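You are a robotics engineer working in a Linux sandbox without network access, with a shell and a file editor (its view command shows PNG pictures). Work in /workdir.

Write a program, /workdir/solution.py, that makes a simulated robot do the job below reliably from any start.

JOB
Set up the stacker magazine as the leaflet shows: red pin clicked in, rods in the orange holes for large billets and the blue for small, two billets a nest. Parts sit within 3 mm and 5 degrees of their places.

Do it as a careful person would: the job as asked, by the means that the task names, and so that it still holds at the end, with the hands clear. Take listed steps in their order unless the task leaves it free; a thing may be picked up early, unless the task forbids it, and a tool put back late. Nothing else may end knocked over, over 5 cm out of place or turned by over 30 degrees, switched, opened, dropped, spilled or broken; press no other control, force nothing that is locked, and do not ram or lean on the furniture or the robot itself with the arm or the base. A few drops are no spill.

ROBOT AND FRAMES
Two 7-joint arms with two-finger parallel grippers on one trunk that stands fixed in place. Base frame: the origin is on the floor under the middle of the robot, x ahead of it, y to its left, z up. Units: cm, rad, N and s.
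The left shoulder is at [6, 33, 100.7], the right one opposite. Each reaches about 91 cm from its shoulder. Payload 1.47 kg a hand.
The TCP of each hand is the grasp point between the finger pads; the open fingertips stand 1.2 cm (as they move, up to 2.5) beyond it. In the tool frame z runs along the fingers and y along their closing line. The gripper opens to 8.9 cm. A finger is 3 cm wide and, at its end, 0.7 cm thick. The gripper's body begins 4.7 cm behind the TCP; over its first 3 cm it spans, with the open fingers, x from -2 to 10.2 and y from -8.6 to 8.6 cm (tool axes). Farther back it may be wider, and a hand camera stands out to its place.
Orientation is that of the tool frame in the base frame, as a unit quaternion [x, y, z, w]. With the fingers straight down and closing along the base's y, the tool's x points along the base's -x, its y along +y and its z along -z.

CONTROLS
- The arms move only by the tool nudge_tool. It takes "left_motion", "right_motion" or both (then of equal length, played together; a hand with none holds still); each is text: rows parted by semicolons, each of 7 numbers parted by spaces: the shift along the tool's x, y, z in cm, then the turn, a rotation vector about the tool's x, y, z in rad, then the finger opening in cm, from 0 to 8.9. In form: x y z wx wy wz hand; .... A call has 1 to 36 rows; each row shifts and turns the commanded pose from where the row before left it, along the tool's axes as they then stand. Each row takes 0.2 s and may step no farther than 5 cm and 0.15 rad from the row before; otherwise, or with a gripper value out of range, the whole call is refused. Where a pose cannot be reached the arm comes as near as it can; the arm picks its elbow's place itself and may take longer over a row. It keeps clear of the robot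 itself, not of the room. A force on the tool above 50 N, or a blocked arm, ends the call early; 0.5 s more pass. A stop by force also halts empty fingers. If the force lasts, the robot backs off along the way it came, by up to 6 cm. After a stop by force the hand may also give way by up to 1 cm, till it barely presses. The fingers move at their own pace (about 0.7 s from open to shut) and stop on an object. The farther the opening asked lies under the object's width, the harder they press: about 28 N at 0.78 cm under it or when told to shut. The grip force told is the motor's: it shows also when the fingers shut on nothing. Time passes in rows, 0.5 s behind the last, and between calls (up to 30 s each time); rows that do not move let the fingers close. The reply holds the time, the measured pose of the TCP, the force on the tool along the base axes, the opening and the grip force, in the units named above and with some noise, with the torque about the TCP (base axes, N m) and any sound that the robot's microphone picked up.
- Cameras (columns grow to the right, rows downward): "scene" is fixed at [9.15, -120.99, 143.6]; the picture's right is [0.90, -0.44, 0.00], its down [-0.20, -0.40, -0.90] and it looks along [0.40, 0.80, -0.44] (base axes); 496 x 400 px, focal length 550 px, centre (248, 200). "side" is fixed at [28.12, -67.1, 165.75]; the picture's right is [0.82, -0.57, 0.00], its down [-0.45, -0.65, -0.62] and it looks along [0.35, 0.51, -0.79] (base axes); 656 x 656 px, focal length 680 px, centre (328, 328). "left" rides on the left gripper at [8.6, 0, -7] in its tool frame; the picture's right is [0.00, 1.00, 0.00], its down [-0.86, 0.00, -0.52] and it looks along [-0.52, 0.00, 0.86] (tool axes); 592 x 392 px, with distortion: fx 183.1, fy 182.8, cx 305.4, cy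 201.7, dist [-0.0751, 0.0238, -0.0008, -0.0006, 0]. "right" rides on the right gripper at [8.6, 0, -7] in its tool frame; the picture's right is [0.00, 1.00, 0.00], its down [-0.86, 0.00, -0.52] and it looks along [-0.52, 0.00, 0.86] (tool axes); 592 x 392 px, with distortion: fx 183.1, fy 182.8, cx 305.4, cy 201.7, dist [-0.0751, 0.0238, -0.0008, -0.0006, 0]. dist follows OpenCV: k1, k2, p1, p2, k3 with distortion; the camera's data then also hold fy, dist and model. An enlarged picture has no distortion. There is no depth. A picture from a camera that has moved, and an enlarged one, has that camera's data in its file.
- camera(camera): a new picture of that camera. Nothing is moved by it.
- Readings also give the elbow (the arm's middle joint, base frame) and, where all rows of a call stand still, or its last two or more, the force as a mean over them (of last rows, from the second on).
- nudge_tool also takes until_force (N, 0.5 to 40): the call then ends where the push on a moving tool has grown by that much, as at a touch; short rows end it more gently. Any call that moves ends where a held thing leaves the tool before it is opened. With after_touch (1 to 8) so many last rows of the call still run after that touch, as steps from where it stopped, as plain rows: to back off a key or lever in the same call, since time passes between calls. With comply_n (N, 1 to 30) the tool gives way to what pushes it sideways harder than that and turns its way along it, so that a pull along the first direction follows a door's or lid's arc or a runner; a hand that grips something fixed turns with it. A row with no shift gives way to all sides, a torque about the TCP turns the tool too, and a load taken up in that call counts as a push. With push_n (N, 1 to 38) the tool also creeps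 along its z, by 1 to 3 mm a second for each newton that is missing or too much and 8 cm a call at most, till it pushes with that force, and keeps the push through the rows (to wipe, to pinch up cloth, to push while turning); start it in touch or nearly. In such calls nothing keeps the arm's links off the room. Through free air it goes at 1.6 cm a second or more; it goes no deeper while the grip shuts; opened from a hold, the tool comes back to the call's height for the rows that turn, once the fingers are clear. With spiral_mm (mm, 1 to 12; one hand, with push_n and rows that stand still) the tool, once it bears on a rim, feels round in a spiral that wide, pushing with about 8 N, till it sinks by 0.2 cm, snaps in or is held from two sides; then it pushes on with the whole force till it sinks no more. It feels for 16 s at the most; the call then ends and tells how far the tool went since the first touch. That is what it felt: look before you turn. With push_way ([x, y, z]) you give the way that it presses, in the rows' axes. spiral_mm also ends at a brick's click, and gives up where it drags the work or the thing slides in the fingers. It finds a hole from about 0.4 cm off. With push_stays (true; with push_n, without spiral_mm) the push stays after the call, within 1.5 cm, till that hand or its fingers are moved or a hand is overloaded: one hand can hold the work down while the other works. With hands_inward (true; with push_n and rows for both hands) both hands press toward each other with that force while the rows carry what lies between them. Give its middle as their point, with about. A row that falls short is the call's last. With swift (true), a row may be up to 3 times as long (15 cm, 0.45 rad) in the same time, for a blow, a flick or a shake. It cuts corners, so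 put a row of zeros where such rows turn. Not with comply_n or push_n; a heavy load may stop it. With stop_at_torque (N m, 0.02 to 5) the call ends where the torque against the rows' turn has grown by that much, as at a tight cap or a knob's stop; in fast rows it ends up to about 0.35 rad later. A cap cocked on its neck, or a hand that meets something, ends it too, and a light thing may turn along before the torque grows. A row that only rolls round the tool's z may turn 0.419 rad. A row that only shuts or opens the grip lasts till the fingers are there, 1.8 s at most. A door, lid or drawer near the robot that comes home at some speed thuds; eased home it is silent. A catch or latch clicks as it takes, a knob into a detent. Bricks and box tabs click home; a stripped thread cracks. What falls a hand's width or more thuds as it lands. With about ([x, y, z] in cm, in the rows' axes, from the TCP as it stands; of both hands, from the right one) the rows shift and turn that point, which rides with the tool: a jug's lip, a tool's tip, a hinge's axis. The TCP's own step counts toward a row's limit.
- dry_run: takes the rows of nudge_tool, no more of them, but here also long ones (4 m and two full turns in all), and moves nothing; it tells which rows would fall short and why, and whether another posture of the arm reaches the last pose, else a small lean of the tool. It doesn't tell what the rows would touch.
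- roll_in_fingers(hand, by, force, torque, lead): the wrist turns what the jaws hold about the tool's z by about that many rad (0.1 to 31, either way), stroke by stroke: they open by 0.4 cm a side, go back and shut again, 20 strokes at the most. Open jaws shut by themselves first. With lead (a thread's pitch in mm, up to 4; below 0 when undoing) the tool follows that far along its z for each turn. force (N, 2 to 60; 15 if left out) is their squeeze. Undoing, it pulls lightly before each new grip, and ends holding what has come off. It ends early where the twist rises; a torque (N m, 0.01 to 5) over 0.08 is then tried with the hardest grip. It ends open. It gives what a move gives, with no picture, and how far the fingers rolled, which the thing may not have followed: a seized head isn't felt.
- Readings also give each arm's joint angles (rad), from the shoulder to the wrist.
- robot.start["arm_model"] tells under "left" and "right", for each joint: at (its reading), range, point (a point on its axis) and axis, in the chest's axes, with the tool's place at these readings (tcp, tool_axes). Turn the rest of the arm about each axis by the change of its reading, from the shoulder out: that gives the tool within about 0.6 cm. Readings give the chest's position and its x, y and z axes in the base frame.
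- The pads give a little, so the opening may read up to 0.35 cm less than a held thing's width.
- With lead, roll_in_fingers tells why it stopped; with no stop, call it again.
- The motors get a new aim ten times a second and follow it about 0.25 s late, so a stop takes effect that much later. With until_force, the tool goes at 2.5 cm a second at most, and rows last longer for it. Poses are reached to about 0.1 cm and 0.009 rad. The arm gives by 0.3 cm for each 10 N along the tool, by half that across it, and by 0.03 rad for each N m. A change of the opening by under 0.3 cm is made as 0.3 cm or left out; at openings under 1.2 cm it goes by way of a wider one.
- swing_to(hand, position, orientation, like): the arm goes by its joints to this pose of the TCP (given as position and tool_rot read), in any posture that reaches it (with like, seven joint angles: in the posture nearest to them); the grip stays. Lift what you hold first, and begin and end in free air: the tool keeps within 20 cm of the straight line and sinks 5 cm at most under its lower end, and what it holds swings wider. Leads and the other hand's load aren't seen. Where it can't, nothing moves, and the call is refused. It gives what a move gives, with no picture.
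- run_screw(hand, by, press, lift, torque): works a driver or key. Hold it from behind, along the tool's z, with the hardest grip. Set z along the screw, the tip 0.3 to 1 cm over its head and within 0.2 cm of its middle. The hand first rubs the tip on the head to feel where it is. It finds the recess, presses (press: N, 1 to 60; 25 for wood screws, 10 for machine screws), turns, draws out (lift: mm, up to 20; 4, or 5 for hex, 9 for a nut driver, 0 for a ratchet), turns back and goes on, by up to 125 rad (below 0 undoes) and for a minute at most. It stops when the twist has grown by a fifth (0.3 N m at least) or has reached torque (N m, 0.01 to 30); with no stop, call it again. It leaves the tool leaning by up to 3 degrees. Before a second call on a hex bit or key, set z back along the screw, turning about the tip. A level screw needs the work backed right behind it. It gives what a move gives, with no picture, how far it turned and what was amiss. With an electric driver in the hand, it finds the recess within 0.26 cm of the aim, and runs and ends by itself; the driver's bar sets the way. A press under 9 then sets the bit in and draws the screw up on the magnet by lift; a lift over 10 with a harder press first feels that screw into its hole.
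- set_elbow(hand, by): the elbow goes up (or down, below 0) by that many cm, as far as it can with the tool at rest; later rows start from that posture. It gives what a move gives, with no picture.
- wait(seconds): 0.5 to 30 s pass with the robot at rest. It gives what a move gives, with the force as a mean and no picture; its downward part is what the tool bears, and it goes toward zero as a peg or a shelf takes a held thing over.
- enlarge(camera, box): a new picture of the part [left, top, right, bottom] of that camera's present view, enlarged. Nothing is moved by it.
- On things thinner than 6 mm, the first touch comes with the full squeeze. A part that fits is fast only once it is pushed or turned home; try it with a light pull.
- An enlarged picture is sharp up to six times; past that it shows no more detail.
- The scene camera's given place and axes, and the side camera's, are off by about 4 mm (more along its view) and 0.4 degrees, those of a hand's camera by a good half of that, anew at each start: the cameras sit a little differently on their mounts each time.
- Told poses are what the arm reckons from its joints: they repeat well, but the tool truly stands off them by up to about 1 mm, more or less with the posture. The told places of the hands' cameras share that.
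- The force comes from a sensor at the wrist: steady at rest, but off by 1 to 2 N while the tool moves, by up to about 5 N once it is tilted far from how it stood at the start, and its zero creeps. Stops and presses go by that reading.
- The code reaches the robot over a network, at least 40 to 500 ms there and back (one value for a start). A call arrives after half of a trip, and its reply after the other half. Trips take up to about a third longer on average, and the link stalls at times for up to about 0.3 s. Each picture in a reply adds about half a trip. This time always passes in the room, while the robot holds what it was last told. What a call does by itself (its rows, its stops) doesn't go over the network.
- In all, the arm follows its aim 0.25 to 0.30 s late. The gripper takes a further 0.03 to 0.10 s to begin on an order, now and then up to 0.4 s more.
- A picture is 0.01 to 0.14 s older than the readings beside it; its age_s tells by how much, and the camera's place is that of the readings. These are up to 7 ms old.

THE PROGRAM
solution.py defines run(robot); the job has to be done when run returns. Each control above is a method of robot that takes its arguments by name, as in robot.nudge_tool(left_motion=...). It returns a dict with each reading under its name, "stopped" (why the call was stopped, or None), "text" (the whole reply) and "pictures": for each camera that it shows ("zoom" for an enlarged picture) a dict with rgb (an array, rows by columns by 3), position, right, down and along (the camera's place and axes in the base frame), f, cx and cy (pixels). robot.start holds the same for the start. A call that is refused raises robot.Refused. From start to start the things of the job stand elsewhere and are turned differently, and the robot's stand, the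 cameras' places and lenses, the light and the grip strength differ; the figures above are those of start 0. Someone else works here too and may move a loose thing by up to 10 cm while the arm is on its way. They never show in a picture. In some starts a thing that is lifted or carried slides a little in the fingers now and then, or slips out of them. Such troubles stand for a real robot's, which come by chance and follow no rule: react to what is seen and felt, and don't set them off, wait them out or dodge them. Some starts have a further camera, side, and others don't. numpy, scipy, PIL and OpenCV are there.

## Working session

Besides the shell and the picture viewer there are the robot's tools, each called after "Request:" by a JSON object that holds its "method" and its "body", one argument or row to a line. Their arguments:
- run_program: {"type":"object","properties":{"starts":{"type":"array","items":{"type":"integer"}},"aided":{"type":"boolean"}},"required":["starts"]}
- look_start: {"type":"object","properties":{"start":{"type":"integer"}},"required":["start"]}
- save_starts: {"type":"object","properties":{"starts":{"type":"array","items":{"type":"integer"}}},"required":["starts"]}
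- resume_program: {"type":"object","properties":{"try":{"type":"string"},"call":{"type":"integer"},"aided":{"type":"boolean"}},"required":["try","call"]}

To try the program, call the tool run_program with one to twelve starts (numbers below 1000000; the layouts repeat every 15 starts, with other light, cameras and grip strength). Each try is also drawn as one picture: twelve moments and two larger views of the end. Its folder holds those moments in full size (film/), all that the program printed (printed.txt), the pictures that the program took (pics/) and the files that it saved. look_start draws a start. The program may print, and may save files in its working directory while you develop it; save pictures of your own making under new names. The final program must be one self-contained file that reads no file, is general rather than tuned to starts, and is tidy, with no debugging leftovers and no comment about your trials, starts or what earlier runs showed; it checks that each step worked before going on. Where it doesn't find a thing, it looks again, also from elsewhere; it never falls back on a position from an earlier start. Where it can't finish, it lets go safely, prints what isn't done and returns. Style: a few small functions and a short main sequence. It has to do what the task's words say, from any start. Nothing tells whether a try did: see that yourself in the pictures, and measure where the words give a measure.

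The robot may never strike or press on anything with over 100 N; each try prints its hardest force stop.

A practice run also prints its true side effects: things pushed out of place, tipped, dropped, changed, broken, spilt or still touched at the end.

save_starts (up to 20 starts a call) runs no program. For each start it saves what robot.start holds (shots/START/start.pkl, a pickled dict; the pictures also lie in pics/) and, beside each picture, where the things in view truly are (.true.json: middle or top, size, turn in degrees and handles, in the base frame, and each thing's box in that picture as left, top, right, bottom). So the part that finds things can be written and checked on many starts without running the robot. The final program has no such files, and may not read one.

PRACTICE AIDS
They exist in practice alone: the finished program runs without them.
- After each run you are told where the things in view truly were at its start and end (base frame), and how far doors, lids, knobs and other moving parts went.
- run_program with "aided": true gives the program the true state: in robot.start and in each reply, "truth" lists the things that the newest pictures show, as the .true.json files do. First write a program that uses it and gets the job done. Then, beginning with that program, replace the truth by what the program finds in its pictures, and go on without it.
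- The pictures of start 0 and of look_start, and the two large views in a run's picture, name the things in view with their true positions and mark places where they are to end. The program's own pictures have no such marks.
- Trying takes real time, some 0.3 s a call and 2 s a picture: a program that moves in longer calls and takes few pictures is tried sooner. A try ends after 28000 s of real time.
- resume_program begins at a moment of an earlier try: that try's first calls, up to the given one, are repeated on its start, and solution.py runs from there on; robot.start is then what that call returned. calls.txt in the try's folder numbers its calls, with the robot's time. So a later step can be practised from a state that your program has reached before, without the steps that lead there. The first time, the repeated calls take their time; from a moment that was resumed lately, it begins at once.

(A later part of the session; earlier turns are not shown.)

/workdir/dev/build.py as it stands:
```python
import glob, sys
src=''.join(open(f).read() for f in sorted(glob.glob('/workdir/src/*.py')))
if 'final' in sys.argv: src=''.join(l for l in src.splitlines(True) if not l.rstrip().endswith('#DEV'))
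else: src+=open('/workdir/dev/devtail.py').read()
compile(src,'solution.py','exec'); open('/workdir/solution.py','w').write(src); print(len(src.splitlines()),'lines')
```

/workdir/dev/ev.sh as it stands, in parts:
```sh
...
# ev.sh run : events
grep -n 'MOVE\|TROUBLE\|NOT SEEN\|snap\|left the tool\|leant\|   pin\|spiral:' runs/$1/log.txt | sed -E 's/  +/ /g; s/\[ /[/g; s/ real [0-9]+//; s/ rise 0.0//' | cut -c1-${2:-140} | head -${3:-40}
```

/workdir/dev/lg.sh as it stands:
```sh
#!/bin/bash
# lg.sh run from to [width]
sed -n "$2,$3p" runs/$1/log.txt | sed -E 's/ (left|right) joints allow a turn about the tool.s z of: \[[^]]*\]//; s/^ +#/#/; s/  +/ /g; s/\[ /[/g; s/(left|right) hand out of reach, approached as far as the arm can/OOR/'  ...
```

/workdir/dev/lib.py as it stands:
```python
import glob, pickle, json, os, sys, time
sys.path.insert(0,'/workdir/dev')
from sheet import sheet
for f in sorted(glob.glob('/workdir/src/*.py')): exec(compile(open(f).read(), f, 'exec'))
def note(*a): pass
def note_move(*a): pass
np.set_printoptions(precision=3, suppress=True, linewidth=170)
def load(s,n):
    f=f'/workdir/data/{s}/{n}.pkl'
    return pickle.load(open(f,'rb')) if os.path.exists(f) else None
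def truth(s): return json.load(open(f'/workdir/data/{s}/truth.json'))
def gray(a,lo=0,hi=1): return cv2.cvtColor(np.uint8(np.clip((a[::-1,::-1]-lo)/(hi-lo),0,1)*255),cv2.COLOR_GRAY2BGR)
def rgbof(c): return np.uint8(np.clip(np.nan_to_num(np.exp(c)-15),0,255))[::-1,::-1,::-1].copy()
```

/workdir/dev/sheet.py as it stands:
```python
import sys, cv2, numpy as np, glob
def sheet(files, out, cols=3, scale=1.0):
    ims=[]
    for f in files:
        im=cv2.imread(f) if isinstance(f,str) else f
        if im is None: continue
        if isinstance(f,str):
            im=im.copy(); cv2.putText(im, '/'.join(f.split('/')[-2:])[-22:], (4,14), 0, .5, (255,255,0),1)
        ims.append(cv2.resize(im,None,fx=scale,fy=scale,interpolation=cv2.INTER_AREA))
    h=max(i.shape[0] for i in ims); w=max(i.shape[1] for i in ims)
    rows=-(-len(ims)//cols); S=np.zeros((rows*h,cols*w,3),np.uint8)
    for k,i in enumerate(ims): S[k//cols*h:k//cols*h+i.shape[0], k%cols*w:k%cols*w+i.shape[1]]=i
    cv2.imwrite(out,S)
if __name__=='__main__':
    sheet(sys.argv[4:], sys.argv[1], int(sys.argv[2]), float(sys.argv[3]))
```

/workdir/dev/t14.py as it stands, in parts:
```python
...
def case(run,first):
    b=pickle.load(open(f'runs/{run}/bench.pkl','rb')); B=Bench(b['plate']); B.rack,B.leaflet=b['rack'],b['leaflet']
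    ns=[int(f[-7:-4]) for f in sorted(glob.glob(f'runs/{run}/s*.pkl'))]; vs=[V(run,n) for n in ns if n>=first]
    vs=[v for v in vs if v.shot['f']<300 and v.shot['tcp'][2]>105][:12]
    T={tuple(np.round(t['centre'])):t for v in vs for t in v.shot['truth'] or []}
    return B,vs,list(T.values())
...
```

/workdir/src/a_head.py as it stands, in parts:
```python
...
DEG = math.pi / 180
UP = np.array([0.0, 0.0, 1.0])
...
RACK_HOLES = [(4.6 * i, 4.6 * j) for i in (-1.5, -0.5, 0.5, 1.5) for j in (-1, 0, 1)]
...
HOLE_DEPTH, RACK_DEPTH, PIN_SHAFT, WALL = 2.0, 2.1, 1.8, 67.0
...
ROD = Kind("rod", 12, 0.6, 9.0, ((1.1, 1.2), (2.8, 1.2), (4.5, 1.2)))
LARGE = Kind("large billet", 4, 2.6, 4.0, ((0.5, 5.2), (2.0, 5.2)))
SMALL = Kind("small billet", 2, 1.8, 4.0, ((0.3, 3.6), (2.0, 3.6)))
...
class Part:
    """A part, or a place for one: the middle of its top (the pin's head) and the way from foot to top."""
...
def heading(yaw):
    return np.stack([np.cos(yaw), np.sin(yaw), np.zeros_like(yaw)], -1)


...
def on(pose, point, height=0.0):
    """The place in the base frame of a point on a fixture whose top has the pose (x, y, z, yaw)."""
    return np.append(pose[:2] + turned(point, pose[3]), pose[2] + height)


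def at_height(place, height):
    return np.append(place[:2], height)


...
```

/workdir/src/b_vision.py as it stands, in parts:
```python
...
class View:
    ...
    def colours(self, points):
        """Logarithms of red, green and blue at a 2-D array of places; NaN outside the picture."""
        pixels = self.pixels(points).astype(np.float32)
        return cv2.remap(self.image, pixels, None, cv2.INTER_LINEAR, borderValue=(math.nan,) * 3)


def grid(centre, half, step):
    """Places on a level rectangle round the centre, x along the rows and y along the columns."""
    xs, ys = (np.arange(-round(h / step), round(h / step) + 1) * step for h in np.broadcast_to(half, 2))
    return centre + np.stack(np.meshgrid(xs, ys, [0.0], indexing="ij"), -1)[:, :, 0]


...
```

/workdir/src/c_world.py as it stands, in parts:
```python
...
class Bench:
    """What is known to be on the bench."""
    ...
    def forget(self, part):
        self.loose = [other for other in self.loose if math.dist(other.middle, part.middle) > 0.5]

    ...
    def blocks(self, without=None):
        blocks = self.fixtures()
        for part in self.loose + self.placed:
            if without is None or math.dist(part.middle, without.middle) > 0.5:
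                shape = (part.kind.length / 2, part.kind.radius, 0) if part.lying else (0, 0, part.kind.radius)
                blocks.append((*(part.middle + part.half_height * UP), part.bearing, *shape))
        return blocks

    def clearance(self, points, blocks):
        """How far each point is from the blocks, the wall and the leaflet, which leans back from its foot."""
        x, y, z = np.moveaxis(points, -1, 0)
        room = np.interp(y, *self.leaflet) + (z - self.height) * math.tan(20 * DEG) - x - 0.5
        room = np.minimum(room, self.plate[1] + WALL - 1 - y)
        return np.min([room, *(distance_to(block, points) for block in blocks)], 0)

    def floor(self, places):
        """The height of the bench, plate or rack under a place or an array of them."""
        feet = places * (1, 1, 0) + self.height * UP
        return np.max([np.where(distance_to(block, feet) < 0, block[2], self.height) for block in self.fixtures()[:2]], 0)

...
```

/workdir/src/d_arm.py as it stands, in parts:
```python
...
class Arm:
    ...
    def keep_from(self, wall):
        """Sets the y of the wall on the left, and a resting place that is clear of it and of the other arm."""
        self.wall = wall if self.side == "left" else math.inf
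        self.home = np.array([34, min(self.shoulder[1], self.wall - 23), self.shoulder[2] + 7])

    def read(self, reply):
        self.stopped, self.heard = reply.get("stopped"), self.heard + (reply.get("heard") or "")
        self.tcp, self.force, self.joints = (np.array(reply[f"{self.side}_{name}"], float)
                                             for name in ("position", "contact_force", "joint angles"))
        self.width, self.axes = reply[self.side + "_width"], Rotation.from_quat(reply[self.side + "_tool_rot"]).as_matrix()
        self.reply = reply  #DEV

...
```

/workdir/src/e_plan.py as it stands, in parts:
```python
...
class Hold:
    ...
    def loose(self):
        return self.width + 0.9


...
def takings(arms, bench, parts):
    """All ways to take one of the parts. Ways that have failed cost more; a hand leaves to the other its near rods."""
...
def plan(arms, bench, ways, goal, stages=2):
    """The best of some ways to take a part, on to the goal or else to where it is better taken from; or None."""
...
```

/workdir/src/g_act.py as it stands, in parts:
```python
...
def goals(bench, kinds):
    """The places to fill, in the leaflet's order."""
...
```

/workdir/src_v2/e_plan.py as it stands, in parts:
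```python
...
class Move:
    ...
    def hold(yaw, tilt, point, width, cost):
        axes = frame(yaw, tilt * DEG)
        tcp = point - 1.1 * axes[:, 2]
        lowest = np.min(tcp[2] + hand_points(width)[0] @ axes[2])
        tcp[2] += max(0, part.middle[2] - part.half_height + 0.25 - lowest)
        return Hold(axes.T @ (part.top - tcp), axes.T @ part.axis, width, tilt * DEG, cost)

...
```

```bash
cd /workdir; cat > dev/t16.py <<'E'
from lib import *
W=pickle.load(open('tmp/worlds.pkl','rb'))
class Rb: start=pickle.load(open('shots/0/start.pkl','rb'))
arms=[Arm(Rb,'left'),Arm(Rb,'right')]
def desc(m): return '%s t%.0f y%.0f d%.1f c%.1f>t%.0f y%.0f c%.1f%s'%(m.arm.side[0],m.taking.tilt/DEG,m.taking.yaw/DEG,m.hold.depth,m.taking.cost,m.putting.tilt/DEG,m.putting.yaw/DEG,m.putting.cost,' r%.1f'%m.putting.rise if m.putting.rise else '')
rng=np.random.default_rng(int(sys.argv[1])); kind={'rod':ROD,'large':LARGE,'small':SMALL}[sys.argv[2]]; n=0; ok=0
while n<int(sys.argv[3]):
    s=int(rng.integers(15,30)); w=W[s]; b=Bench(w['plate']); b.rack=w['rack']; b.leaflet=w['leaflet']
    for a in arms: a.keep_from(b.plate[1]+WALL)
    G=list(goals(b,[LARGE,SMALL,LARGE]))
    k=int(rng.integers(1,13)) if kind is ROD else int(rng.choice([i for i in range(13,19) if G[i].kind is kind]))
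    b.placed=G[:k]; g=G[k]
    b.loose=[Part(ROD,on(b.rack,h,6.9),UP) for h in sorted(RACK_HOLES)[k:]]+[Part(LARGE if 'large' in nm else SMALL,q,UP) for nm,q in w['billets']][max(0,k-12):]
    c=on(b.plate,(rng.uniform(-18,18),rng.uniform(-22,48) if kind is ROD else rng.uniform(-50,20))); ax=heading(rng.uniform(0,6.28))
    f=b.floor(c); sp=at_height(c,f+kind.radius)+np.outer(np.linspace(-.5,.5,9)*kind.length,ax)
    if (b.floor(sp[2:-2])!=f).any() or b.clearance(sp-(kind.radius-.01)*UP,[x for x in b.blocks() if x[2]>f+.01]).min()<kind.radius or b.clearance(sp,[]).min()<0: continue
    n+=1; b.loose.append(Part(kind,sp[-1],ax)); out=[]; t0=time.time(); p=b.loose[-1]
    for i in range(4):
        m=plan(arms,b,takings(arms,b,[p]),g)
        if m is None: out.append('FAIL'); break
        b.forget(m.part); out.append(desc(m)+('' if m.place is g else ' STAGE %s %s'%(m.place.top.round(),'%.0f'%(m.place.bearing/DEG) if m.place.lying else 'up')))
        if m.place is g: ok+=1; break
        p=m.place; b.loose.append(p)
    print(s,'k%d'%k,'rel',(c-b.plate[:3])[:2].round(),'z%.0f b%.0f'%(f,math.atan2(ax[1],ax[0])/DEG),'%.0fs'%(time.time()-t0),' | '.join(out),flush=True)
print(ok,n)
E
(OMP_NUM_THREADS=1 timeout 550 python dev/t16.py 1 rod 40 > tmp/a.txt 2>&1 &  OMP_NUM_THREADS=1 timeout 250 python dev/t16.py 2 large 12 > tmp/b.txt 2>&1; OMP_NUM_THREADS=1 timeout 250 python dev/t16.py 3 small 12 >> tmp/b.txt 2>&1; wait); cat tmp/a.txt tmp/b.txt | cut -c1-220
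```

```text
29 k2 rel [-3. -8.] z77 b94 1s r t-25 y-86 d1.1 c7.2>t65 y37 c2.3
21 k8 rel [10. 21.] z74 b-30 4s l t30 y-30 d1.1 c2.4>t30 y-45 c1.3 STAGE [61. -7. 75.] -45 | r t-15 y-45 d2.8 c3.1>t75 y22 c2.5
21 k1 rel [ 1. 10.] z77 b22 0s l t-25 y-158 d1.1 c8.1>t65 y-23 c2.3
21 k8 rel [13. 19.] z74 b94 0s FAIL
24 k4 rel [-18.  23.] z74 b-101 1s l t-25 y-101 d1.1 c3.5>t65 y-23 c2.3
16 k8 rel [-9. 32.] z76 b76 1s l t-15 y76 d1.1 c6.5>t75 y0 c2.7
24 k2 rel [5. 5.] z77 b-99 0s r t-25 y-111 d1.1 c8.5>t65 y30 c2.2
19 k6 rel [ -5. -14.] z77 b73 0s r t-15 y-95 d1.1 c5.2>t75 y15 c2.5
17 k12 rel [10. 33.] z76 b-87 5s l t45 y-63 d1.1 c5.6>t45 y-45 c1.7 STAGE [61. -7. 75.] -45 | r t-15 y-45 d2.8 c3.1>t75 y38 c2.6
23 k1 rel [-0. -7.] z77 b48 0s r t-25 y-132 d1.1 c8.2>t65 y23 c2.3
28 k7 rel [10. -1.] z74 b-83 0s FAIL
26 k7 rel [-13.  46.] z74 b145 0s l t-15 y-11 d1.1 c2.9>t75 y-22 c2.5
25 k3 rel [-4. -6.] z77 b-57 1s r t-25 y123 d1.1 c7.2>t65 y30 c2.3
29 k3 rel [18. 31.] z74 b129 3s l t45 y-39 d4.5 c7.4>t45 y45 c2.5 STAGE [61. -0. 75.] 45 | l t-25 y-135 d1.1 c3.9>t65 y-23 c2.2
15 k1 rel [-0. 46.] z74 b103 0s l t-15 y103 d4.5 c3.7>t75 y-45 c4.9
22 k9 rel [-2. -7.] z77 b-34 0s r t-25 y146 d1.1 c8.5>t65 y23 c2.3
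20 k1 rel [-7. 48.] z74 b94 4s l t30 y94 d1.1 c2.1>t30 y-45 c1.4 STAGE [61. -3. 75.] -45 | r t-25 y135 d1.1 c3.9>t65 y30 c2.2
21 k5 rel [ -1. -13.] z77 b80 0s r t-25 y-100 d1.1 c7.5>t65 y22 c2.3
17 k7 rel [-4. 33.] z76 b-142 1s l t-25 y-142 d1.1 c8.2>t65 y-22 c2.3
19 k11 rel [ 8. 20.] z74 b103 0s l t-25 y115 d2.8 c11.5>t65 y-22 c2.5
19 k6 rel [16. 45.] z74 b-73 0s FAIL
20 k9 rel [12. 44.] z74 b8 0s l t-25 y164 d2.8 c6.9>t65 y-15 c2.3
16 k2 rel [ -5. -15.] z77 b-144 0s r t-15 y-144 d1.1 c6.7>t75 y30 c2.5
17 k1 rel [-15.  -7.] z74 b149 1s r t-15 y-31 d1.1 c3.9>t75 y8 c2.6
23 k10 rel [-16. -16.] z74 b-13 0s r t-15 y-13 d1.1 c2.5>t75 y8 c2.5
26 k10 rel [ -6. -13.] z77 b139 1s r t-15 y-41 d2.8 c6.5>t75 y15 c2.5
28 k12 rel [  4. -14.] z77 b41 0s FAIL
16 k5 rel [  9. -17.] z74 b60 0s FAIL
28 k4 rel [ 2. 17.] z77 b180 0s FAIL
20 k6 rel [ 3. 46.] z74 b165 0s l t-15 y165 d2.8 c5.5>t75 y0 c2.8
27 k3 rel [-13.  47.] z74 b1 0s l t-15 y1 d1.1 c2.7>t75 y-22 c2.5
19 k5 rel [-16.  23.] z74 b17 1s l t-25 y-163 d1.1 c5.1>t65 y-7 c2.3
20 k1 rel [-15.  -3.] z74 b-153 0s r t-15 y15 d1.1 c3.3>t75 y8 c2.6
20 k9 rel [-13.  34.] z76 b-61 0s l t-25 y-61 d1.1 c6.3>t65 y-15 c2.3
27 k3 rel [ 5. -8.] z77 b88 0s r t-25 y-104 d1.1 c8.6>t65 y30 c2.3
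18 k6 rel [5. 5.] z77 b-117 0s FAIL
28 k3 rel [-5. 16.] z77 b154 0s r t-25 y154 d1.1 c5.5>t65 y23 c2.2
29 k2 rel [17. 26.] z74 b-60 0s FAIL
21 k3 rel [-1.  5.] z77 b-139 0s l t-25 y-139 d1.1 c8.0>t65 y-23 c2.2
28 k4 rel [-14.  11.] z74 b-130 1s l t-15 y50 d2.8 c3.3>t75 y-30 c2.5
32 40
20 k16 rel [  8. -37.] z74 b20 0s r t-25 y-160 d0.5 c5.7>t65 y45 c5.9 r0.8
25 k13 rel [-14. -36.] z74 b-42 0s r t-25 y-42 d0.5 c2.9>t65 y45 c17.9 r4.8
18 k13 rel [-17.  -1.] z74 b164 1s r t-25 y164 d0.5 c5.1>t65 y45 c17.9 r4.8
19 k18 rel [ 12. -23.] z74 b-10 6s r t30 y-10 d0.5 c1.6>t30 y45 c1.4 STAGE [59. -7. 77.] 45 | l t-25 y-135 d0.5 c3.9>t65 y-45 c5.9 r0.8
16 k13 rel [ 12. -43.] z74 b162 0s FAIL
16 k13 rel [-7. 15.] z77 b-78 1s l t-25 y102 d0.5 c4.9>t65 y-45 c17.9 r4.8
16 k13 rel [ -7. -49.] z74 b-62 1s r t-25 y118 d0.5 c5.1>t65 y45 c17.9 r4.8
22 k13 rel [-16.  19.] z74 b160 1s l t-15 y-8 d0.5 c2.9>t75 y-45 c19.1 r5.2
18 k15 rel [-16. -23.] z74 b132 1s r t-25 y-48 d0.5 c3.1>t65 y45 c18.0 r4.8
26 k15 rel [-7. -7.] z77 b103 4s r t-25 y103 d2.0 c5.6>t65 y15 c2.2 STAGE [ 58. -21.  78.] up | r t40 y15 d0.5 c1.6>t40 y45 c15.4 r3.8
25 k18 rel [ 17. -46.] z74 b75 0s FAIL
29 k16 rel [ 10. -46.] z74 b66 6s r t20 y-24 d2.0 c2.2>t20 y-45 c2.2 STAGE [59. -6. 77.] 45 | l t-25 y-135 d0.5 c3.9>t65 y-45 c5.9 r0.8
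10 12
25 k17 rel [-14. -23.] z74 b-174 1s r t-25 y6 d0.3 c2.9>t65 y0 c6.6 r1.0
26 k14 rel [ 5. -1.] z77 b105 0s FAIL
29 k14 rel [ 17. -29.] z74 b113 0s FAIL
22 k14 rel [  7. -24.] z74 b33 0s r t-15 y-135 d0.3 c6.9>t75 y0 c19.5 r4.8
24 k17 rel [ 15. -36.] z74 b-133 6s r t45 y35 d2.0 c3.8>t45 y45 c1.8 STAGE [59. -7. 76.] 45 | l t-25 y-135 d0.3 c3.9>t65 y-0 c6.7 r1.0
20 k17 rel [ 6. -2.] z77 b-65 0s FAIL
18 k17 rel [-8. 11.] z77 b99 1s l t-25 y111 d0.3 c8.2>t65 y0 c6.7 r1.0
22 k17 rel [-4. -7.] z77 b71 7s l t20 y-19 d2.0 c5.2>t20 y-0 c1.6 STAGE [58. 13. 76.] 90 | l t-25 y-90 d0.3 c3.3>t65 y0 c6.6 r1.0
28 k17 rel [ 4. -8.] z77 b-11 0s FAIL
24 k17 rel [ 10. -46.] z74 b133 0s r t-25 y133 d0.3 c6.2>t65 y-0 c6.6 r1.0
15 k14 rel [-11. -35.] z74 b-51 1s r t-15 y-51 d0.3 c2.9>t75 y0 c19.4 r4.8
22 k14 rel [ -7. -16.] z77 b-54 1s r t-25 y126 d0.3 c7.1>t65 y0 c18.7 r5.0
8 12
```

```bash
cd /workdir; cp -r src src_v3; python dev/build.py
```

```text
1293 lines
```

Request:
{"method": "run_program", "body": {
  "starts": [52,53,55,56,57,58],
  "aided": true
}}

```text
start 52: the program ran to its end; ended at 1276 s after 695 calls; force stops 0; side effects: mg blank5 on the floor; picture: runs/023_start52/film.png
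truly, at the start (base frame, cm): guide rod middle [63.1, 48.6, 78.9], turned -90.0 degrees; guide rod middle [63.1, 44.0, 78.9], turned -90.0 degrees; guide rod middle [63.1, 39.4, 78.9], turned -90.0 degrees; guide rod middle [67.7, 48.6, 78.9], turned -90.0 degrees; guide rod middle [67.7, 44.0, 78.9], turned -90.0 degrees; guide rod middle [67.7, 39.4, 78.9], turned -90.0 degrees; guide rod middle [72.3, 48.6, 78.9], turned -90.0 degrees; guide rod middle [72.3, 44.0, 78.9], turned -90.0 degrees; guide rod middle [72.3, 39.4, 78.9], turned -90.0 degrees; guide rod middle [76.9, 48.6, 78.9], turned -90.0 degrees; guide rod middle [76.9, 44.0, 78.9], turned -90.0 degrees; guide rod middle [76.9, 39.4, 78.9], turned -90.0 degrees; large billet middle [79.2, -39.2, 76.0], turned 87.0 degrees; small billet middle [63.2, -22.8, 76.0], turned 29.0 degrees; large billet middle [68.0, -14.0, 76.0], turned -47.0 degrees; large billet middle [54.9, 12.4, 76.0], turned -15.0 degrees
truly, at the end (base frame, cm): guide rod middle [70.2, 13.3, 79.7], turned -80.0 degrees; guide rod middle [72.0, -3.3, 79.7], turned -113.0 degrees; guide rod middle [68.6, 0.0, 79.7], turned -127.0 degrees; guide rod middle [68.7, 23.0, 79.7], turned -79.0 degrees; guide rod middle [70.2, 9.7, 79.7], turned -75.0 degrees; guide rod middle [72.0, 3.3, 79.7], turned -123.0 degrees; guide rod middle [72.0, 26.3, 79.7], turned -90.0 degrees; guide rod middle [73.8, 9.7, 79.7], turned 16.0 degrees; guide rod middle [75.3, 0.0, 79.7], turned -121.0 degrees; guide rod middle [75.4, 22.9, 79.7], turned -90.0 degrees; guide rod middle [72.0, 19.7, 79.7], turned -89.0 degrees; guide rod middle [73.9, 13.3, 79.7], turned -113.0 degrees; large billet middle [72.2, 22.9, 83.2], turned 156.0 degrees; small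 billet middle [72.2, 11.5, 79.2], turned 78.0 degrees; large billet middle [71.8, 0.0, 79.2], turned -54.0 degrees; large billet middle [71.9, 22.8, 79.2], turned -36.0 degrees
Not done: no large billet is in reach

start 53: the program ran to its end; ended at 724 s after 466 calls; force stops 0; side effects: none; picture: runs/023_start53/film.png
truly, at the start (base frame, cm): guide rod middle [63.1, 18.6, 78.9], turned -90.0 degrees; guide rod middle [63.1, 14.0, 78.9], turned -90.0 degrees; guide rod middle [63.1, 9.4, 78.9], turned -90.0 degrees; guide rod middle [67.7, 18.6, 78.9], turned -90.0 degrees; guide rod middle [67.7, 14.0, 78.9], turned -90.0 degrees; guide rod middle [67.7, 9.4, 78.9], turned -90.0 degrees; guide rod middle [72.3, 18.6, 78.9], turned -90.0 degrees; guide rod middle [72.3, 14.0, 78.9], turned -90.0 degrees; guide rod middle [72.3, 9.4, 78.9], turned -90.0 degrees; guide rod middle [76.9, 18.6, 78.9], turned -90.0 degrees; guide rod middle [76.9, 14.0, 78.9], turned -90.0 degrees; guide rod middle [76.9, 9.4, 78.9], turned -90.0 degrees; large billet middle [75.1, -53.4, 76.0], turned 14.0 degrees; small billet middle [65.8, -61.5, 76.0], turned -157.0 degrees; large billet middle [91.2, -44.9, 76.0], turned -176.0 degrees; large billet middle [61.2, -49.5, 76.0], turned 27.0 degrees
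truly, at the end (base frame, cm): guide rod middle [70.2, -16.8, 79.7], turned -90.0 degrees; guide rod middle [72.0, -33.3, 79.7], turned -127.0 degrees; guide rod middle [72.0, -26.7, 79.7], turned -113.0 degrees; guide rod middle [68.7, -30.0, 79.7], turned -127.0 degrees; guide rod middle [70.2, -20.3, 79.7], turned -97.0 degrees; guide rod middle [73.8, -20.3, 79.7], turned -99.0 degrees; guide rod middle [72.0, -10.4, 79.7], turned -113.0 degrees; guide rod middle [75.4, -30.0, 79.7], turned -124.0 degrees; guide rod middle [73.8, -16.8, 79.7], turned -97.0 degrees; guide rod middle [75.3, -7.0, 79.7], turned -105.0 degrees; guide rod middle [72.0, -3.7, 79.7], turned -101.0 degrees; guide rod middle [68.7, -7.0, 79.7], turned -105.0 degrees; large billet middle [72.2, -30.1, 79.2], turned 77.0 degrees; small billet middle [72.0, -18.6, 83.2], turned -136.0 degrees; large billet middle [71.9, -30.1, 83.2], turned -124.0 degrees; large billet middle [71.9, -7.1, 83.2], turned 87.0 degrees

start 55: the program ran to its end; ended at 835 s after 485 calls; force stops 0; side effects: none; picture: runs/023_start55/film.png
truly, at the start (base frame, cm): guide rod middle [63.1, 28.6, 78.9], turned -90.0 degrees; guide rod middle [63.1, 24.0, 78.9], turned -90.0 degrees; guide rod middle [63.1, 19.4, 78.9], turned -90.0 degrees; guide rod middle [67.7, 28.6, 78.9], turned -90.0 degrees; guide rod middle [67.7, 24.0, 78.9], turned -90.0 degrees; guide rod middle [67.7, 19.4, 78.9], turned -90.0 degrees; guide rod middle [72.3, 28.6, 78.9], turned -90.0 degrees; guide rod middle [72.3, 24.0, 78.9], turned -90.0 degrees; guide rod middle [72.3, 19.4, 78.9], turned -90.0 degrees; guide rod middle [76.9, 28.6, 78.9], turned -90.0 degrees; guide rod middle [76.9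, 24.0, 78.9], turned -90.0 degrees; guide rod middle [76.9, 19.4, 78.9], turned -90.0 degrees; large billet middle [56.6, -20.0, 76.0], turned -178.0 degrees; small billet middle [76.1, -52.7, 76.0], turned 62.0 degrees; large billet middle [83.9, -41.2, 76.0], turned 2.0 degrees; large billet middle [61.9, -56.4, 76.0], turned 105.0 degrees
truly, at the end (base frame, cm): guide rod middle [73.8, -10.3, 79.7], turned -80.0 degrees; guide rod middle [75.3, -20.0, 79.7], turned -113.0 degrees; guide rod middle [72.0, -23.4, 79.7], turned -125.0 degrees; guide rod middle [70.2, -6.7, 79.7], turned -75.0 degrees; guide rod middle [72.0, -16.7, 79.7], turned -98.0 degrees; guide rod middle [68.7, -20.0, 79.7], turned -112.0 degrees; guide rod middle [72.0, -0.4, 79.7], turned -105.0 degrees; guide rod middle [73.8, -6.7, 79.7], turned -113.0 degrees; guide rod middle [70.2, -10.3, 79.7], turned -79.0 degrees; guide rod middle [75.3, 3.0, 79.7], turned -98.0 degrees; guide rod middle [72.0, 6.3, 79.7], turned -104.0 degrees; guide rod middle [68.7, 3.0, 79.7], turned -103.0 degrees; large billet middle [72.1, 2.9, 83.2], turned -146.0 degrees; small billet middle [72.0, -8.7, 79.2], turned 77.0 degrees; large billet middle [72.1, -20.0, 83.2], turned 56.0 degrees; large billet middle [72.1, 2.8, 79.2], turned 167.0 degrees

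start 56: the program ran to its end; ended at 765 s after 503 calls; force stops 0; side effects: none; picture: runs/023_start56/film.png
truly, at the start (base frame, cm): guide rod middle [63.1, 28.6, 78.9], turned -90.0 degrees; guide rod middle [63.1, 24.0, 78.9], turned -90.0 degrees; guide rod middle [63.1, 19.4, 78.9], turned -90.0 degrees; guide rod middle [67.7, 28.6, 78.9], turned -90.0 degrees; guide rod middle [67.7, 24.0, 78.9], turned -90.0 degrees; guide rod middle [67.7, 19.4, 78.9], turned -90.0 degrees; guide rod middle [72.3, 28.6, 78.9], turned -90.0 degrees; guide rod middle [72.3, 24.0, 78.9], turned -90.0 degrees; guide rod middle [72.3, 19.4, 78.9], turned -90.0 degrees; guide rod middle [76.9, 28.6, 78.9], turned -90.0 degrees; guide rod middle [76.9, 24.0, 78.9], turned -90.0 degrees; guide rod middle [76.9, 19.4, 78.9], turned -90.0 degrees; large billet middle [72.1, -35.2, 76.0], turned 87.0 degrees; small billet middle [58.6, -44.5, 76.0], turned 9.0 degrees; large billet middle [61.2, -52.8, 76.0], turned 70.0 degrees; large billet middle [84.6, -54.4, 76.0], turned -79.0 degrees
truly, at the end (base frame, cm): guide rod middle [73.8, -10.3, 79.7], turned -82.0 degrees; guide rod middle [72.0, -16.7, 79.7], turned -120.0 degrees; guide rod middle [75.3, -20.0, 79.7], turned -113.0 degrees; guide rod middle [70.2, -6.8, 79.7], turned -74.0 degrees; guide rod middle [68.6, -20.0, 79.7], turned -119.0 degrees; guide rod middle [72.0, -23.4, 79.7], turned -109.0 degrees; guide rod middle [72.0, -0.3, 79.7], turned -105.0 degrees; guide rod middle [73.8, -6.7, 79.7], turned -105.0 degrees; guide rod middle [70.2, -10.3, 79.7], turned -68.0 degrees; guide rod middle [75.3, 3.0, 79.7], turned -98.0 degrees; guide rod middle [72.0, 6.3, 79.7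], turned -97.0 degrees; guide rod middle [68.7, 3.0, 79.7], turned -101.0 degrees; large billet middle [72.1, 3.1, 79.2], turned 129.0 degrees; small billet middle [72.0, -8.6, 79.2], turned 40.0 degrees; large billet middle [71.8, -20.2, 79.2], turned 146.0 degrees; large billet middle [72.0, -20.1, 83.2], turned -16.0 degrees

start 57: the program ran to its end; ended at 699 s after 464 calls; force stops 0; side effects: none; picture: runs/023_start57/film.png
truly, at the start (base frame, cm): guide rod middle [63.1, 38.6, 78.9], turned -90.0 degrees; guide rod middle [63.1, 34.0, 78.9], turned -90.0 degrees; guide rod middle [63.1, 29.4, 78.9], turned -90.0 degrees; guide rod middle [67.7, 38.6, 78.9], turned -90.0 degrees; guide rod middle [67.7, 34.0, 78.9], turned -90.0 degrees; guide rod middle [67.7, 29.4, 78.9], turned -90.0 degrees; guide rod middle [72.3, 38.6, 78.9], turned -90.0 degrees; guide rod middle [72.3, 34.0, 78.9], turned -90.0 degrees; guide rod middle [72.3, 29.4, 78.9], turned -90.0 degrees; guide rod middle [76.9, 38.6, 78.9], turned -90.0 degrees; guide rod middle [76.9, 34.0, 78.9], turned -90.0 degrees; guide rod middle [76.9, 29.4, 78.9], turned -90.0 degrees; large billet middle [74.4, -36.6, 76.0], turned -109.0 degrees; small billet middle [88.6, -27.0, 76.0], turned -49.0 degrees; large billet middle [86.2, -3.5, 76.0], turned 138.0 degrees; large billet middle [49.5, -30.3, 76.0], turned 94.0 degrees
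truly, at the end (base frame, cm): guide rod middle [70.2, 3.2, 79.7], turned -75.0 degrees; guide rod middle [75.3, -10.1, 79.7], turned -111.0 degrees; guide rod middle [68.7, -10.0, 79.7], turned -127.0 degrees; guide rod middle [73.8, -0.3, 79.7], turned -75.0 degrees; guide rod middle [72.0, -6.7, 79.7], turned -111.0 degrees; guide rod middle [72.0, -13.3, 79.7], turned -127.0 degrees; guide rod middle [72.0, 16.3, 79.7], turned -90.0 degrees; guide rod middle [73.8, 3.2, 79.7], turned -98.0 degrees; guide rod middle [70.2, -0.3, 79.7], turned -82.0 degrees; guide rod middle [75.3, 12.9, 79.7], turned -90.0 degrees; guide rod middle [72.0, 9.6, 79.7], turned -97.0 degrees; guide rod middle [68.7, 13.0, 79.7], turned -104.0 degrees; large billet middle [72.0, 13.1, 83.2], turned -58.0 degrees; small billet middle [72.0, 1.4, 83.2], turned -57.0 degrees; large billet middle [71.9, -10.1, 83.2], turned 168.0 degrees; large billet middle [71.8, -9.9, 79.2], turned 99.0 degrees

start 58: the program ran to its end; ended at 930 s after 546 calls; force stops 0; side effects: none; picture: runs/023_start58/film.png
truly, at the start (base frame, cm): guide rod middle [63.1, 23.6, 78.9], turned -90.0 degrees; guide rod middle [63.1, 19.0, 78.9], turned -90.0 degrees; guide rod middle [63.1, 14.4, 78.9], turned -90.0 degrees; guide rod middle [67.7, 23.6, 78.9], turned -90.0 degrees; guide rod middle [67.7, 19.0, 78.9], turned -90.0 degrees; guide rod middle [67.7, 14.4, 78.9], turned -90.0 degrees; guide rod middle [72.3, 23.6, 78.9], turned -90.0 degrees; guide rod middle [72.3, 19.0, 78.9], turned -90.0 degrees; guide rod middle [72.3, 14.4, 78.9], turned -90.0 degrees; guide rod middle [76.9, 23.6, 78.9], turned -90.0 degrees; guide rod middle [76.9, 19.0, 78.9],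 turned -90.0 degrees; guide rod middle [76.9, 14.4, 78.9], turned -90.0 degrees; large billet middle [84.3, -42.8, 76.0], turned -78.0 degrees; small billet middle [56.2, -21.8, 76.0], turned 51.0 degrees; large billet middle [56.2, -40.1, 76.0], turned 173.0 degrees; large billet middle [71.7, -42.8, 76.0], turned 121.0 degrees
truly, at the end (base frame, cm): guide rod middle [73.8, -15.3, 79.7], turned -90.0 degrees; guide rod middle [70.2, -15.3, 79.7], turned -75.0 degrees; guide rod middle [72.0, -28.3, 79.7], turned -124.0 degrees; guide rod middle [70.2, -11.8, 79.7], turned -98.0 degrees; guide rod middle [68.7, -25.0, 79.7], turned -122.0 degrees; guide rod middle [75.3, -25.0, 79.7], turned -105.0 degrees; guide rod middle [72.0, -5.3, 79.7], turned -113.0 degrees; guide rod middle [73.8, -11.8, 79.7], turned -112.0 degrees; guide rod middle [72.0, -21.7, 79.7], turned -114.0 degrees; guide rod middle [75.3, -2.1, 79.7], turned -113.0 degrees; guide rod middle [72.0, 1.3, 79.7], turned -103.0 degrees; guide rod middle [68.7, -2.1, 79.7], turned -112.0 degrees; large billet middle [71.9, -2.0, 79.2], turned -33.0 degrees; small billet middle [72.0, -13.4, 83.2], turned 34.0 degrees; large billet middle [72.0, -2.1, 83.2], turned -131.0 degrees; large billet middle [71.9, -25.1, 79.2], turned 169.0 degrees
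```

```bash
cd /workdir; for s in 52 53 55 56 57 58; do echo == $s; grep -n 'TROUBLE\|STAGE\|FOUND\|STRAIGHTEN\|CENTRE\|NOT DONE\|left the tool\|thud' runs/023_start$s/log.txt | sed -E 's/  +/ /g; s/\[ /[/g; s/ rise 0.0//' | cut -c1-175; done
```

```text
== 52
71:MOVE left pin [62.57 14.85 75.26] y0 t0 w 4.7 -> [66.92 4.13 78.46] y-39 t0 rise 0.2 cost 17.98 STAGE real 153
250: #189 t310 l [71.87 44.06 94.86] y-8 t30 w0.19/0.3 F [0. -1. 0.] E37 stopped in row 5 (left hand): the held thing left the tool
251:TROUBLE a rod was lost in lifting
292:FOUND rod 0.91 [73.35 40.59 77.16] b106 e0
296:MOVE left rod [74.58 36.26 77.16] y106 t5 w 1.2 -> [54.37 6.68 74.66] y-45 t5 cost 12.3 STAGE real 585
445: #339 t582 l [62.76 44.24 94.87] y-15 t30 w0.19/0.3 F [0. -1. 1.] E35 stopped in row 5 (left hand): the held thing left the tool
446:TROUBLE a rod was lost in lifting
596: #450 t753 l [70.96 20.18 90.92] y-43 t30 w4.27/4.3 F [3. 2. 1.] {'swing': 0.1} E32 stopped (left hand): the held thing left the tool
597:TROUBLE the left hand was stopped on its way
598: #451 t754 l [70.82 19.76 94.66] y-44 t30 w4.27/4.3 F [1. -1. 0.] E32 heard: thud
646: #489 t835 r [78.34 -39.11 90.92] y-7 t50 w4.27/4.3 F [0. -1. -1.] E-33 stopped in row 5 (right hand): the held thing left the tool
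647:TROUBLE a large billet was lost in lifting
686:FOUND large billet 0.7 [70.01 17.86 82.01] b73 e70
689:MOVE left large billet [70.21 18.51 83.89] y73 t30 w 5.2 -> [57.55 3.5 78.06] y-30 t50 cost 4.92 STAGE real 1248
693:TROUBLE the fingers missed a large billet
768: #583 t1035 r [70.37 -21.76 90.93] y8 t50 w2.69/2.7 F [-0. -1. -0.] E-29 stopped in row 5 (right hand): the held thing left the tool
769:TROUBLE a small billet was lost in lifting
831:TROUBLE no large billet is in reach
864:TROUBLE no large billet is in reach
896:NOT DONE no large billet is in reach
== 53
56:MOVE right pin [54.02 9.9 75.4 ] y180 t0 w 4.8 -> [68.5 -22.03 78.6 ] y21 t0 rise 0.2 cost 20.24 STAGE real 115
575:CENTRE large billet [-0.13 -0.01 0. ] drift [0. 0. 0.] ('truth', [71.9, -7.1, 83.2])
585:CENTRE small billet [0.13 -0.41 0. ] drift [0. 0. 0.] ('truth', [72.1, -18.9, 83.2])
594:CENTRE small billet [0.01 -0.04 0. ] drift [0.03 -0.03 0. ] ('truth', [72.0, -18.6, 83.2])
603:CENTRE large billet [-0.08 -0.18 0. ] drift [0. 0. 0.] ('truth', [71.8, -30.2, 83.2])
612:CENTRE large billet [0.03 -0.08 0. ] drift [0. 0. 0.] ('truth', [71.9, -30.1, 83.2])
== 55
71:MOVE left pin [79.2 33.24 75.18] y-48 t20 w 1.0 -> [59.75 -4.47 75.18] y-0 t20 cost 5.42 STAGE real 164
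539:TROUBLE the fingers missed a small billet
609:CENTRE large billet [0.05 -0.06 0. ] drift [0. 0. 0.] ('truth', [72.1, 2.9, 83.2])
619:CENTRE small billet [-0.02 0.26 0. ] drift [0. 0. 0.] 
628:CENTRE small billet [-0.02 0.12 0. ] drift [0. 0. 0.] 
639:CENTRE large billet [0.11 0.03 0. ] drift [0. 0. 0.] ('truth', [72.1, -20.0, 83.2])
== 56
537: #409 t634 r [59.5 -11.13 90.97] y15 t31 w2.72/2.7 F [0. -0. -0.] E-29 heard: thud stopped in row 5 (right hand): the held thing left the tool
538:TROUBLE a small billet was lost in lifting
609:CENTRE large billet [-0.18 0.14 0. ] drift [0. 0. 0.] 
618:CENTRE large billet [-0.02 -0.01 0. ] drift [0. 0. 0.] 
629:CENTRE small billet [-0.15 0.4 0. ] drift [0. 0. 0.] 
638:CENTRE small billet [0.03 -0.07 0. ] drift [-0.03 0. 0. ] 
649:CENTRE large billet [0.1 -0.13 0. ] drift [0. 0. 0.] ('truth', [72.1, -20.2, 83.2])
658:CENTRE large billet [-0.02 0.02 0. ] drift [0. 0. 0.] ('truth', [72.0, -20.1, 83.2])
== 57
407: #308 t471 r [75. -25.06 91.11] y8 t40 w4.29/4.3 F [-0. 0. 0.] E-31 stopped in row 5 (right hand): the held thing left the tool
408:TROUBLE a large billet was lost in lifting
584:CENTRE large billet [0.24 -0.31 0. ] drift [0. 0. 0.] ('truth', [72.2, 12.7, 83.2])
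593:CENTRE large billet [0.05 0.04 0. ] drift [0. 0. 0.] ('truth', [72.0, 13.1, 83.2])
602:CENTRE small billet [0.08 -0.02 0. ] drift [0.06 0. 0. ] ('truth', [72.0, 1.4, 83.2])
614:CENTRE large billet [-0.04 0.01 0. ] drift [0. 0. 0.] ('truth', [71.9, -10.1, 83.2])
== 58
56:MOVE left pin [76.1 31.6 75.25] y-39 t20 w 2.4 -> [59.84 -1.44 75.25] y0 t20 cost 3.49 STAGE real 132
473: #372 t639 r [55.48 -40.13 91.04] y-8 t40 w4.28/4.3 F [0. -1. 0.] E-34 stopped in row 5 (right hand): the held thing left the tool
474:TROUBLE a large billet was lost in lifting
525:TROUBLE the fingers missed a small billet
668:CENTRE large billet [-0.02 0.16 0. ] drift [0. 0. 0.] ('truth', [72.0, -2.0, 83.2])
677:CENTRE large billet [0. 0.09 0. ] drift [0. 0. 0.] ('truth', [72.0, -2.1, 83.2])
687:CENTRE small billet [0.15 0.18 0. ] drift [0. 0. 0.] ('truth', [72.1, -13.3, 83.2])
696:CENTRE small billet [0.02 0.09 0. ] drift [0.03 -0.06 0. ] ('truth', [72.0, -13.4, 83.2])
706:CENTRE large billet [0.06 -0.02 0. ] drift [0. 0. 0.] 
```

```bash
cd /workdir; bash dev/lg.sh 023_start52 586 600 190; echo ...; bash dev/lg.sh 023_start52 630 700 190 | grep -v 'shot\|swing'; echo; echo 55; bash dev/lg.sh 023_start55 528 541 190; echo 58; bash dev/lg.sh 023_start58 514 527 190
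```

```text
#443 t740 l [55.89 -9.74 91.1 ] y-37 t30 w8.88/8.9 F [0. -1. 0.] E22
#444 shot left
 circle [56.29 -10.09 78.06] off [0.04 -0. ] r 2.572 of 2.60 score 0.93 share 1.00 True
MOVE left large billet [56.33 -10.09 78.06] y-37 t30 w 5.2 -> [72.03 23.01 85.26] y-45 t30 rise 0.2 cost 5.02 real 1004
#445 t745 l [55.91 -9.71 82.53] y-37 t30 w7.37/7.4 F [0. -1. 1.] {'until_force': 8} E20
#446 shot left
 circle [56.33 -10.09 78.06] off [-0. -0.02] r 2.583 of 2.60 score 0.92 share 0.97 True
#447 t748 l [55.82 -9.86 78.52] y-37 t30 w7.37/7.4 F [1. -1. 1.] {'until_force': 6} E18
#448 t749 l [55.82 -9.84 78.53] y-37 t30 w5.16/4.3 F [1. -0. 1.] E18
#449 t750 l [55.86 -9.8 90.97] y-37 t30 w5.16/4.3 F [1. -1. -2.] E22
#450 t753 l [70.96 20.18 90.92] y-43 t30 w4.27/4.3 F [3. 2. 1.] {'swing': 0.1} E32 stopped (left hand): the held thing left the tool
TROUBLE the left hand was stopped on its way
#451 t754 l [70.82 19.76 94.66] y-44 t30 w4.27/4.3 F [1. -1. 0.] E32 heard: thud
#452 t756 l [61.93 25.54 106.77] y-0 t30 w4.27/4.3 F [1. -1. 0.] {'swing': 0.04} E33
#453 t757 l [61.95 25.52 106.76] y-0 t30 w8.88/8.9 F [1. -1. 0.] E33
...
stock large billet 1 0.94
stock small billet 0 0.94
stock large billet 1 0.94 0.83 0.82 0.82 0.82 0.81 0.81 0.81 0.81 0.80 0.80 0.80 0.78 0.77
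 circle [79.09 -39.19 78.06] off [0.13 -0.02] r 2.536 of 2.60 score 0.91 share 0.97 True
MOVE right large billet [79.22 -39.21 78.06] y-7 t50 w 5.2 -> [72.03 23.01 85.26] y45 t50 rise 0.2 cost 6.56 real 1123
#485 t830 r [78.4 -39.19 82.31] y-8 t50 w7.39/7.4 F [-0. -0. -0.] {'until_force': 8} E-33
 circle [79.22 -39.21 78.06] off [-0.07 -0.04] r 2.569 of 2.60 score 0.89 share 0.87 True
#487 t833 r [78.36 -39.09 78.29] y-7 t50 w7.39/7.4 F [-0. -1. -0.] {'until_force': 6} E-33
#488 t834 r [78.35 -39.09 78.29] y-7 t50 w5.16/4.3 F [-1. -1. -0.] E-33 HELD [-1.19 0.01 2.13] tilt 0
#489 t835 r [78.34 -39.11 90.92] y-7 t50 w4.27/4.3 F [0. -1. -1.] E-33 stopped in row 5 (right hand): the held thing left the tool
TROUBLE a large billet was lost in lifting
#490 t837 r [78.33 -39.09 94.7 ] y-7 t50 w4.27/4.3 F [0. -1. -0.] E-33
#493 t842 r [61.96 -2.51 106.7 ] y0 t30 w8.83/8.9 F [-0. -0. -0.] E-27
stock large billet 1 0.94
stock small billet 0 0.93
stock large billet 1 0.94
stock small billet 0 0.94
stock large billet 1 0.94
stock small billet 0 0.94
FOUND large billet 0.7 [70.01 17.86 82.01] b73 e70
stock large billet 0 0.94 0.83 0.83 0.82 0.82 0.82 0.82 0.82 0.82 0.81 0.81 0.77 0.76 0.70
MOVE left large billet [70.21 18.51 83.89] y73 t30 w 5.2 -> [57.55 3.5 78.06] y-30 t50 rise 0.0 cost 4.92 STAGE real 1248
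#523 t917 l [70. 17.87 88.38] y73 t30 w7.39/7.4 F [0. -1. 1.] {'until_force': 8} E22
#524 t919 l [70.01 17.84 84.41] y73 t30 w7.39/7.4 F [-0. -1. 1.] {'until_force': 6} E22
#525 t921 l [69.91 17.77 84.4 ] y73 t30 w4.27/4.3 F [0. -1. 1.] E22
TROUBLE the fingers missed a large billet
#526 t922 l [69.96 17.82 91.02] y73 t30 w4.27/4.3 F [0. -1. 1.] E22
#527 t923 l [69.97 17.83 94.73] y73 t30 w4.27/4.3 F [0. -1. 1.] E22
#529 t927 l [62.05 25.56 106.65] y0 t30 w8.88/8.9 F [0. -1. 1.] E32

55
 circle [71.98 2.97 85.18] off [0.05 -0.03] r 2.583 of 2.60 score 0.77 share 0.95 True
#401 t700 r [52.97 -10.64 91.06] y22 t30 w6.04/6.1 F [1. -0. 0.] {'swing': 0.01} E-31
#402 t701 r [52.99 -10.67 91.08] y22 t30 w7.75/7.8 F [-0. -0. 1.] E-31
#403 shot right
 circle [53.49 -10.48 77.98] off [0.11 -0.12] r 1.756 of 1.80 score 0.91 share 0.95 True
MOVE right small billet [53.6 -10.6 77.98] y22 t30 w 3.6 -> [71.94 -8.53 85.18] y-0 t30 rise 1.0 cost 6.98 real 937
#404 t706 r [53.01 -10.83 82.6 ] y23 t30 w5.76/5.8 F [0. -1. 0.] {'until_force': 8} E-28
#405 shot right
 circle [53.6 -10.6 77.98] off [-0.05 0.02] r 1.781 of 1.80 score 0.92 share 0.93 True
#406 t709 r [53.13 -10.79 78.62] y23 t30 w5.76/5.8 F [0. -0. 0.] {'until_force': 6} E-25
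#407 t711 r [53.12 -10.79 78.62] y23 t30 w2.64/2.7 F [0. -1. -0.] E-25
TROUBLE the fingers missed a small billet
#408 t712 r [53.1 -10.78 90.95] y23 t30 w2.64/2.7 F [-0. -1. 1.] E-31
#409 t714 r [53.14 -10.82 94.71] y23 t30 w2.64/2.7 F [0. -1. 0.] E-32
58
#404 shot right
 circle [72.04 -2.02 81.25] off [-0.11 -0.08] r 2.587 of 2.60 score 0.55 share 0.87 True
#405 t696 r [58.19 -10.91 91.02] y22 t30 w6.13/6.1 F [0. -0. 0.] {'swing': 0.01} E-29
#406 t698 r [58.21 -10.88 91.01] y22 t30 w7.84/7.8 F [0. -0. 0.] E-29
#407 shot right
 circle [58.78 -10.67 78.05] off [0.11 -0.18] r 1.749 of 1.80 score 0.92 share 1.00 True
MOVE right small billet [58.89 -10.85 78.05] y22 t30 w 3.6 -> [71.98 -13.52 81.25] y-0 t30 rise 5.0 cost 18.97 real 928
#408 t703 r [58.41 -11.03 82.73] y22 t30 w5.85/5.8 F [0. -1. 0.] {'until_force': 8} E-27
#409 shot right
 circle [58.89 -10.85 78.05] off [0.01 -0. ] r 1.755 of 1.80 score 0.89 share 1.00 True
#410 t706 r [58.45 -11.05 79.19] y22 t30 w5.85/5.8 F [0. -1. 0.] {'until_force': 6} E-26 stopped in row 3 (right hand): the force on the tool changed by as much as was asked
TROUBLE the fingers missed a small billet
#411 t708 r [58.44 -11.08 91.05] y22 t30 w5.85/5.8 F [0. -1. 0.] E-29
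#412 t709 r [58.44 -11.04 94.72] y22 t30 w5.85/5.8 F [0. -0. 0.] E-30
```

View /workdir/runs/023_start52/film.png

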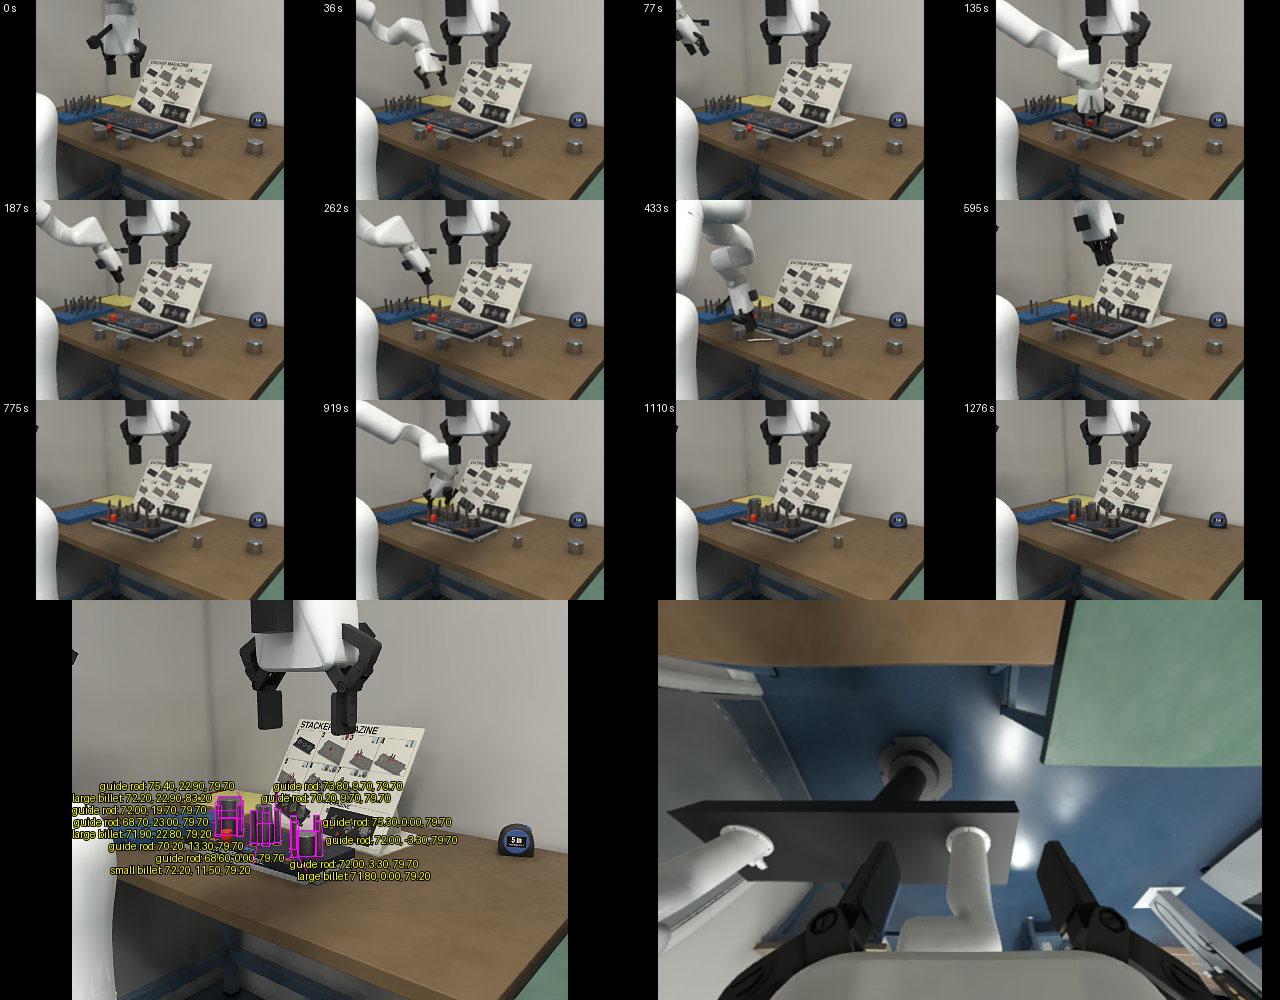

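```bash
cd /workdir; cat > dev/t17.py <<'E'
exec(open('/workdir/dev/t14.py').read().split("if __name__")[0])
B,vs,T=case('022_start57',96)
print(B.plate, [(y,x) for y,x in zip(*B.leaflet)][::10])
out=[]
for v in (vs[0],vs[1],vs[8],vs[9]):
    out.append(rgbof(v.colours(grid(np.array([86,10,74.3]),(16,20),0.08))))
cv2.imwrite('tmp/o.png',np.vstack([np.hstack(out[:2]),np.hstack(out[2:])]))
E
python dev/t17.py
```

```text
[71.997  1.514 77.294  0.002] [(np.float64(-43.446044962962226), np.float64(1000.0)), (np.float64(-38.446044962962226), np.float64(1000.0)), (np.float64(-33.446044962962226), np.float64(1000.0)), (np.float64(-28.44604496296223), np.float64(1000.0)), (np.float64(-23.44604496296223), np.float64(1000.0)), (np.float64(-18.44604496296223), np.float64(92.49654034234159)), (np.float64(-13.44604496296223), np.float64(92.49654034234159)), (np.float64(-8.44604496296223), np.float64(92.49654034234159)), (np.float64(-3.4460449629622287), np.float64(92.49654034234159)), (np.float64(1.5539550370377713), np.float64(92.49654034234159)), (np.float64(6.553955037037771), np.float64(92.49654034234159)), (np.float64(11.55395503703777), np.float64(92.49654034234159)), (np.float64(16.55395503703777), np.float64(92.49654034234159)), (np.float64(21.55395503703777), np.float64(92.49654034234159)), (np.float64(26.55395503703777), np.float64(1000.0)), (np.float64(31.55395503703777), np.float64(1000.0)), (np.float64(36.553955037037774), np.float64(1000.0)), (np.float64(41.553955037037774), np.float64(1000.0)), (np.float64(46.553955037037774), np.float64(1000.0))]
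```

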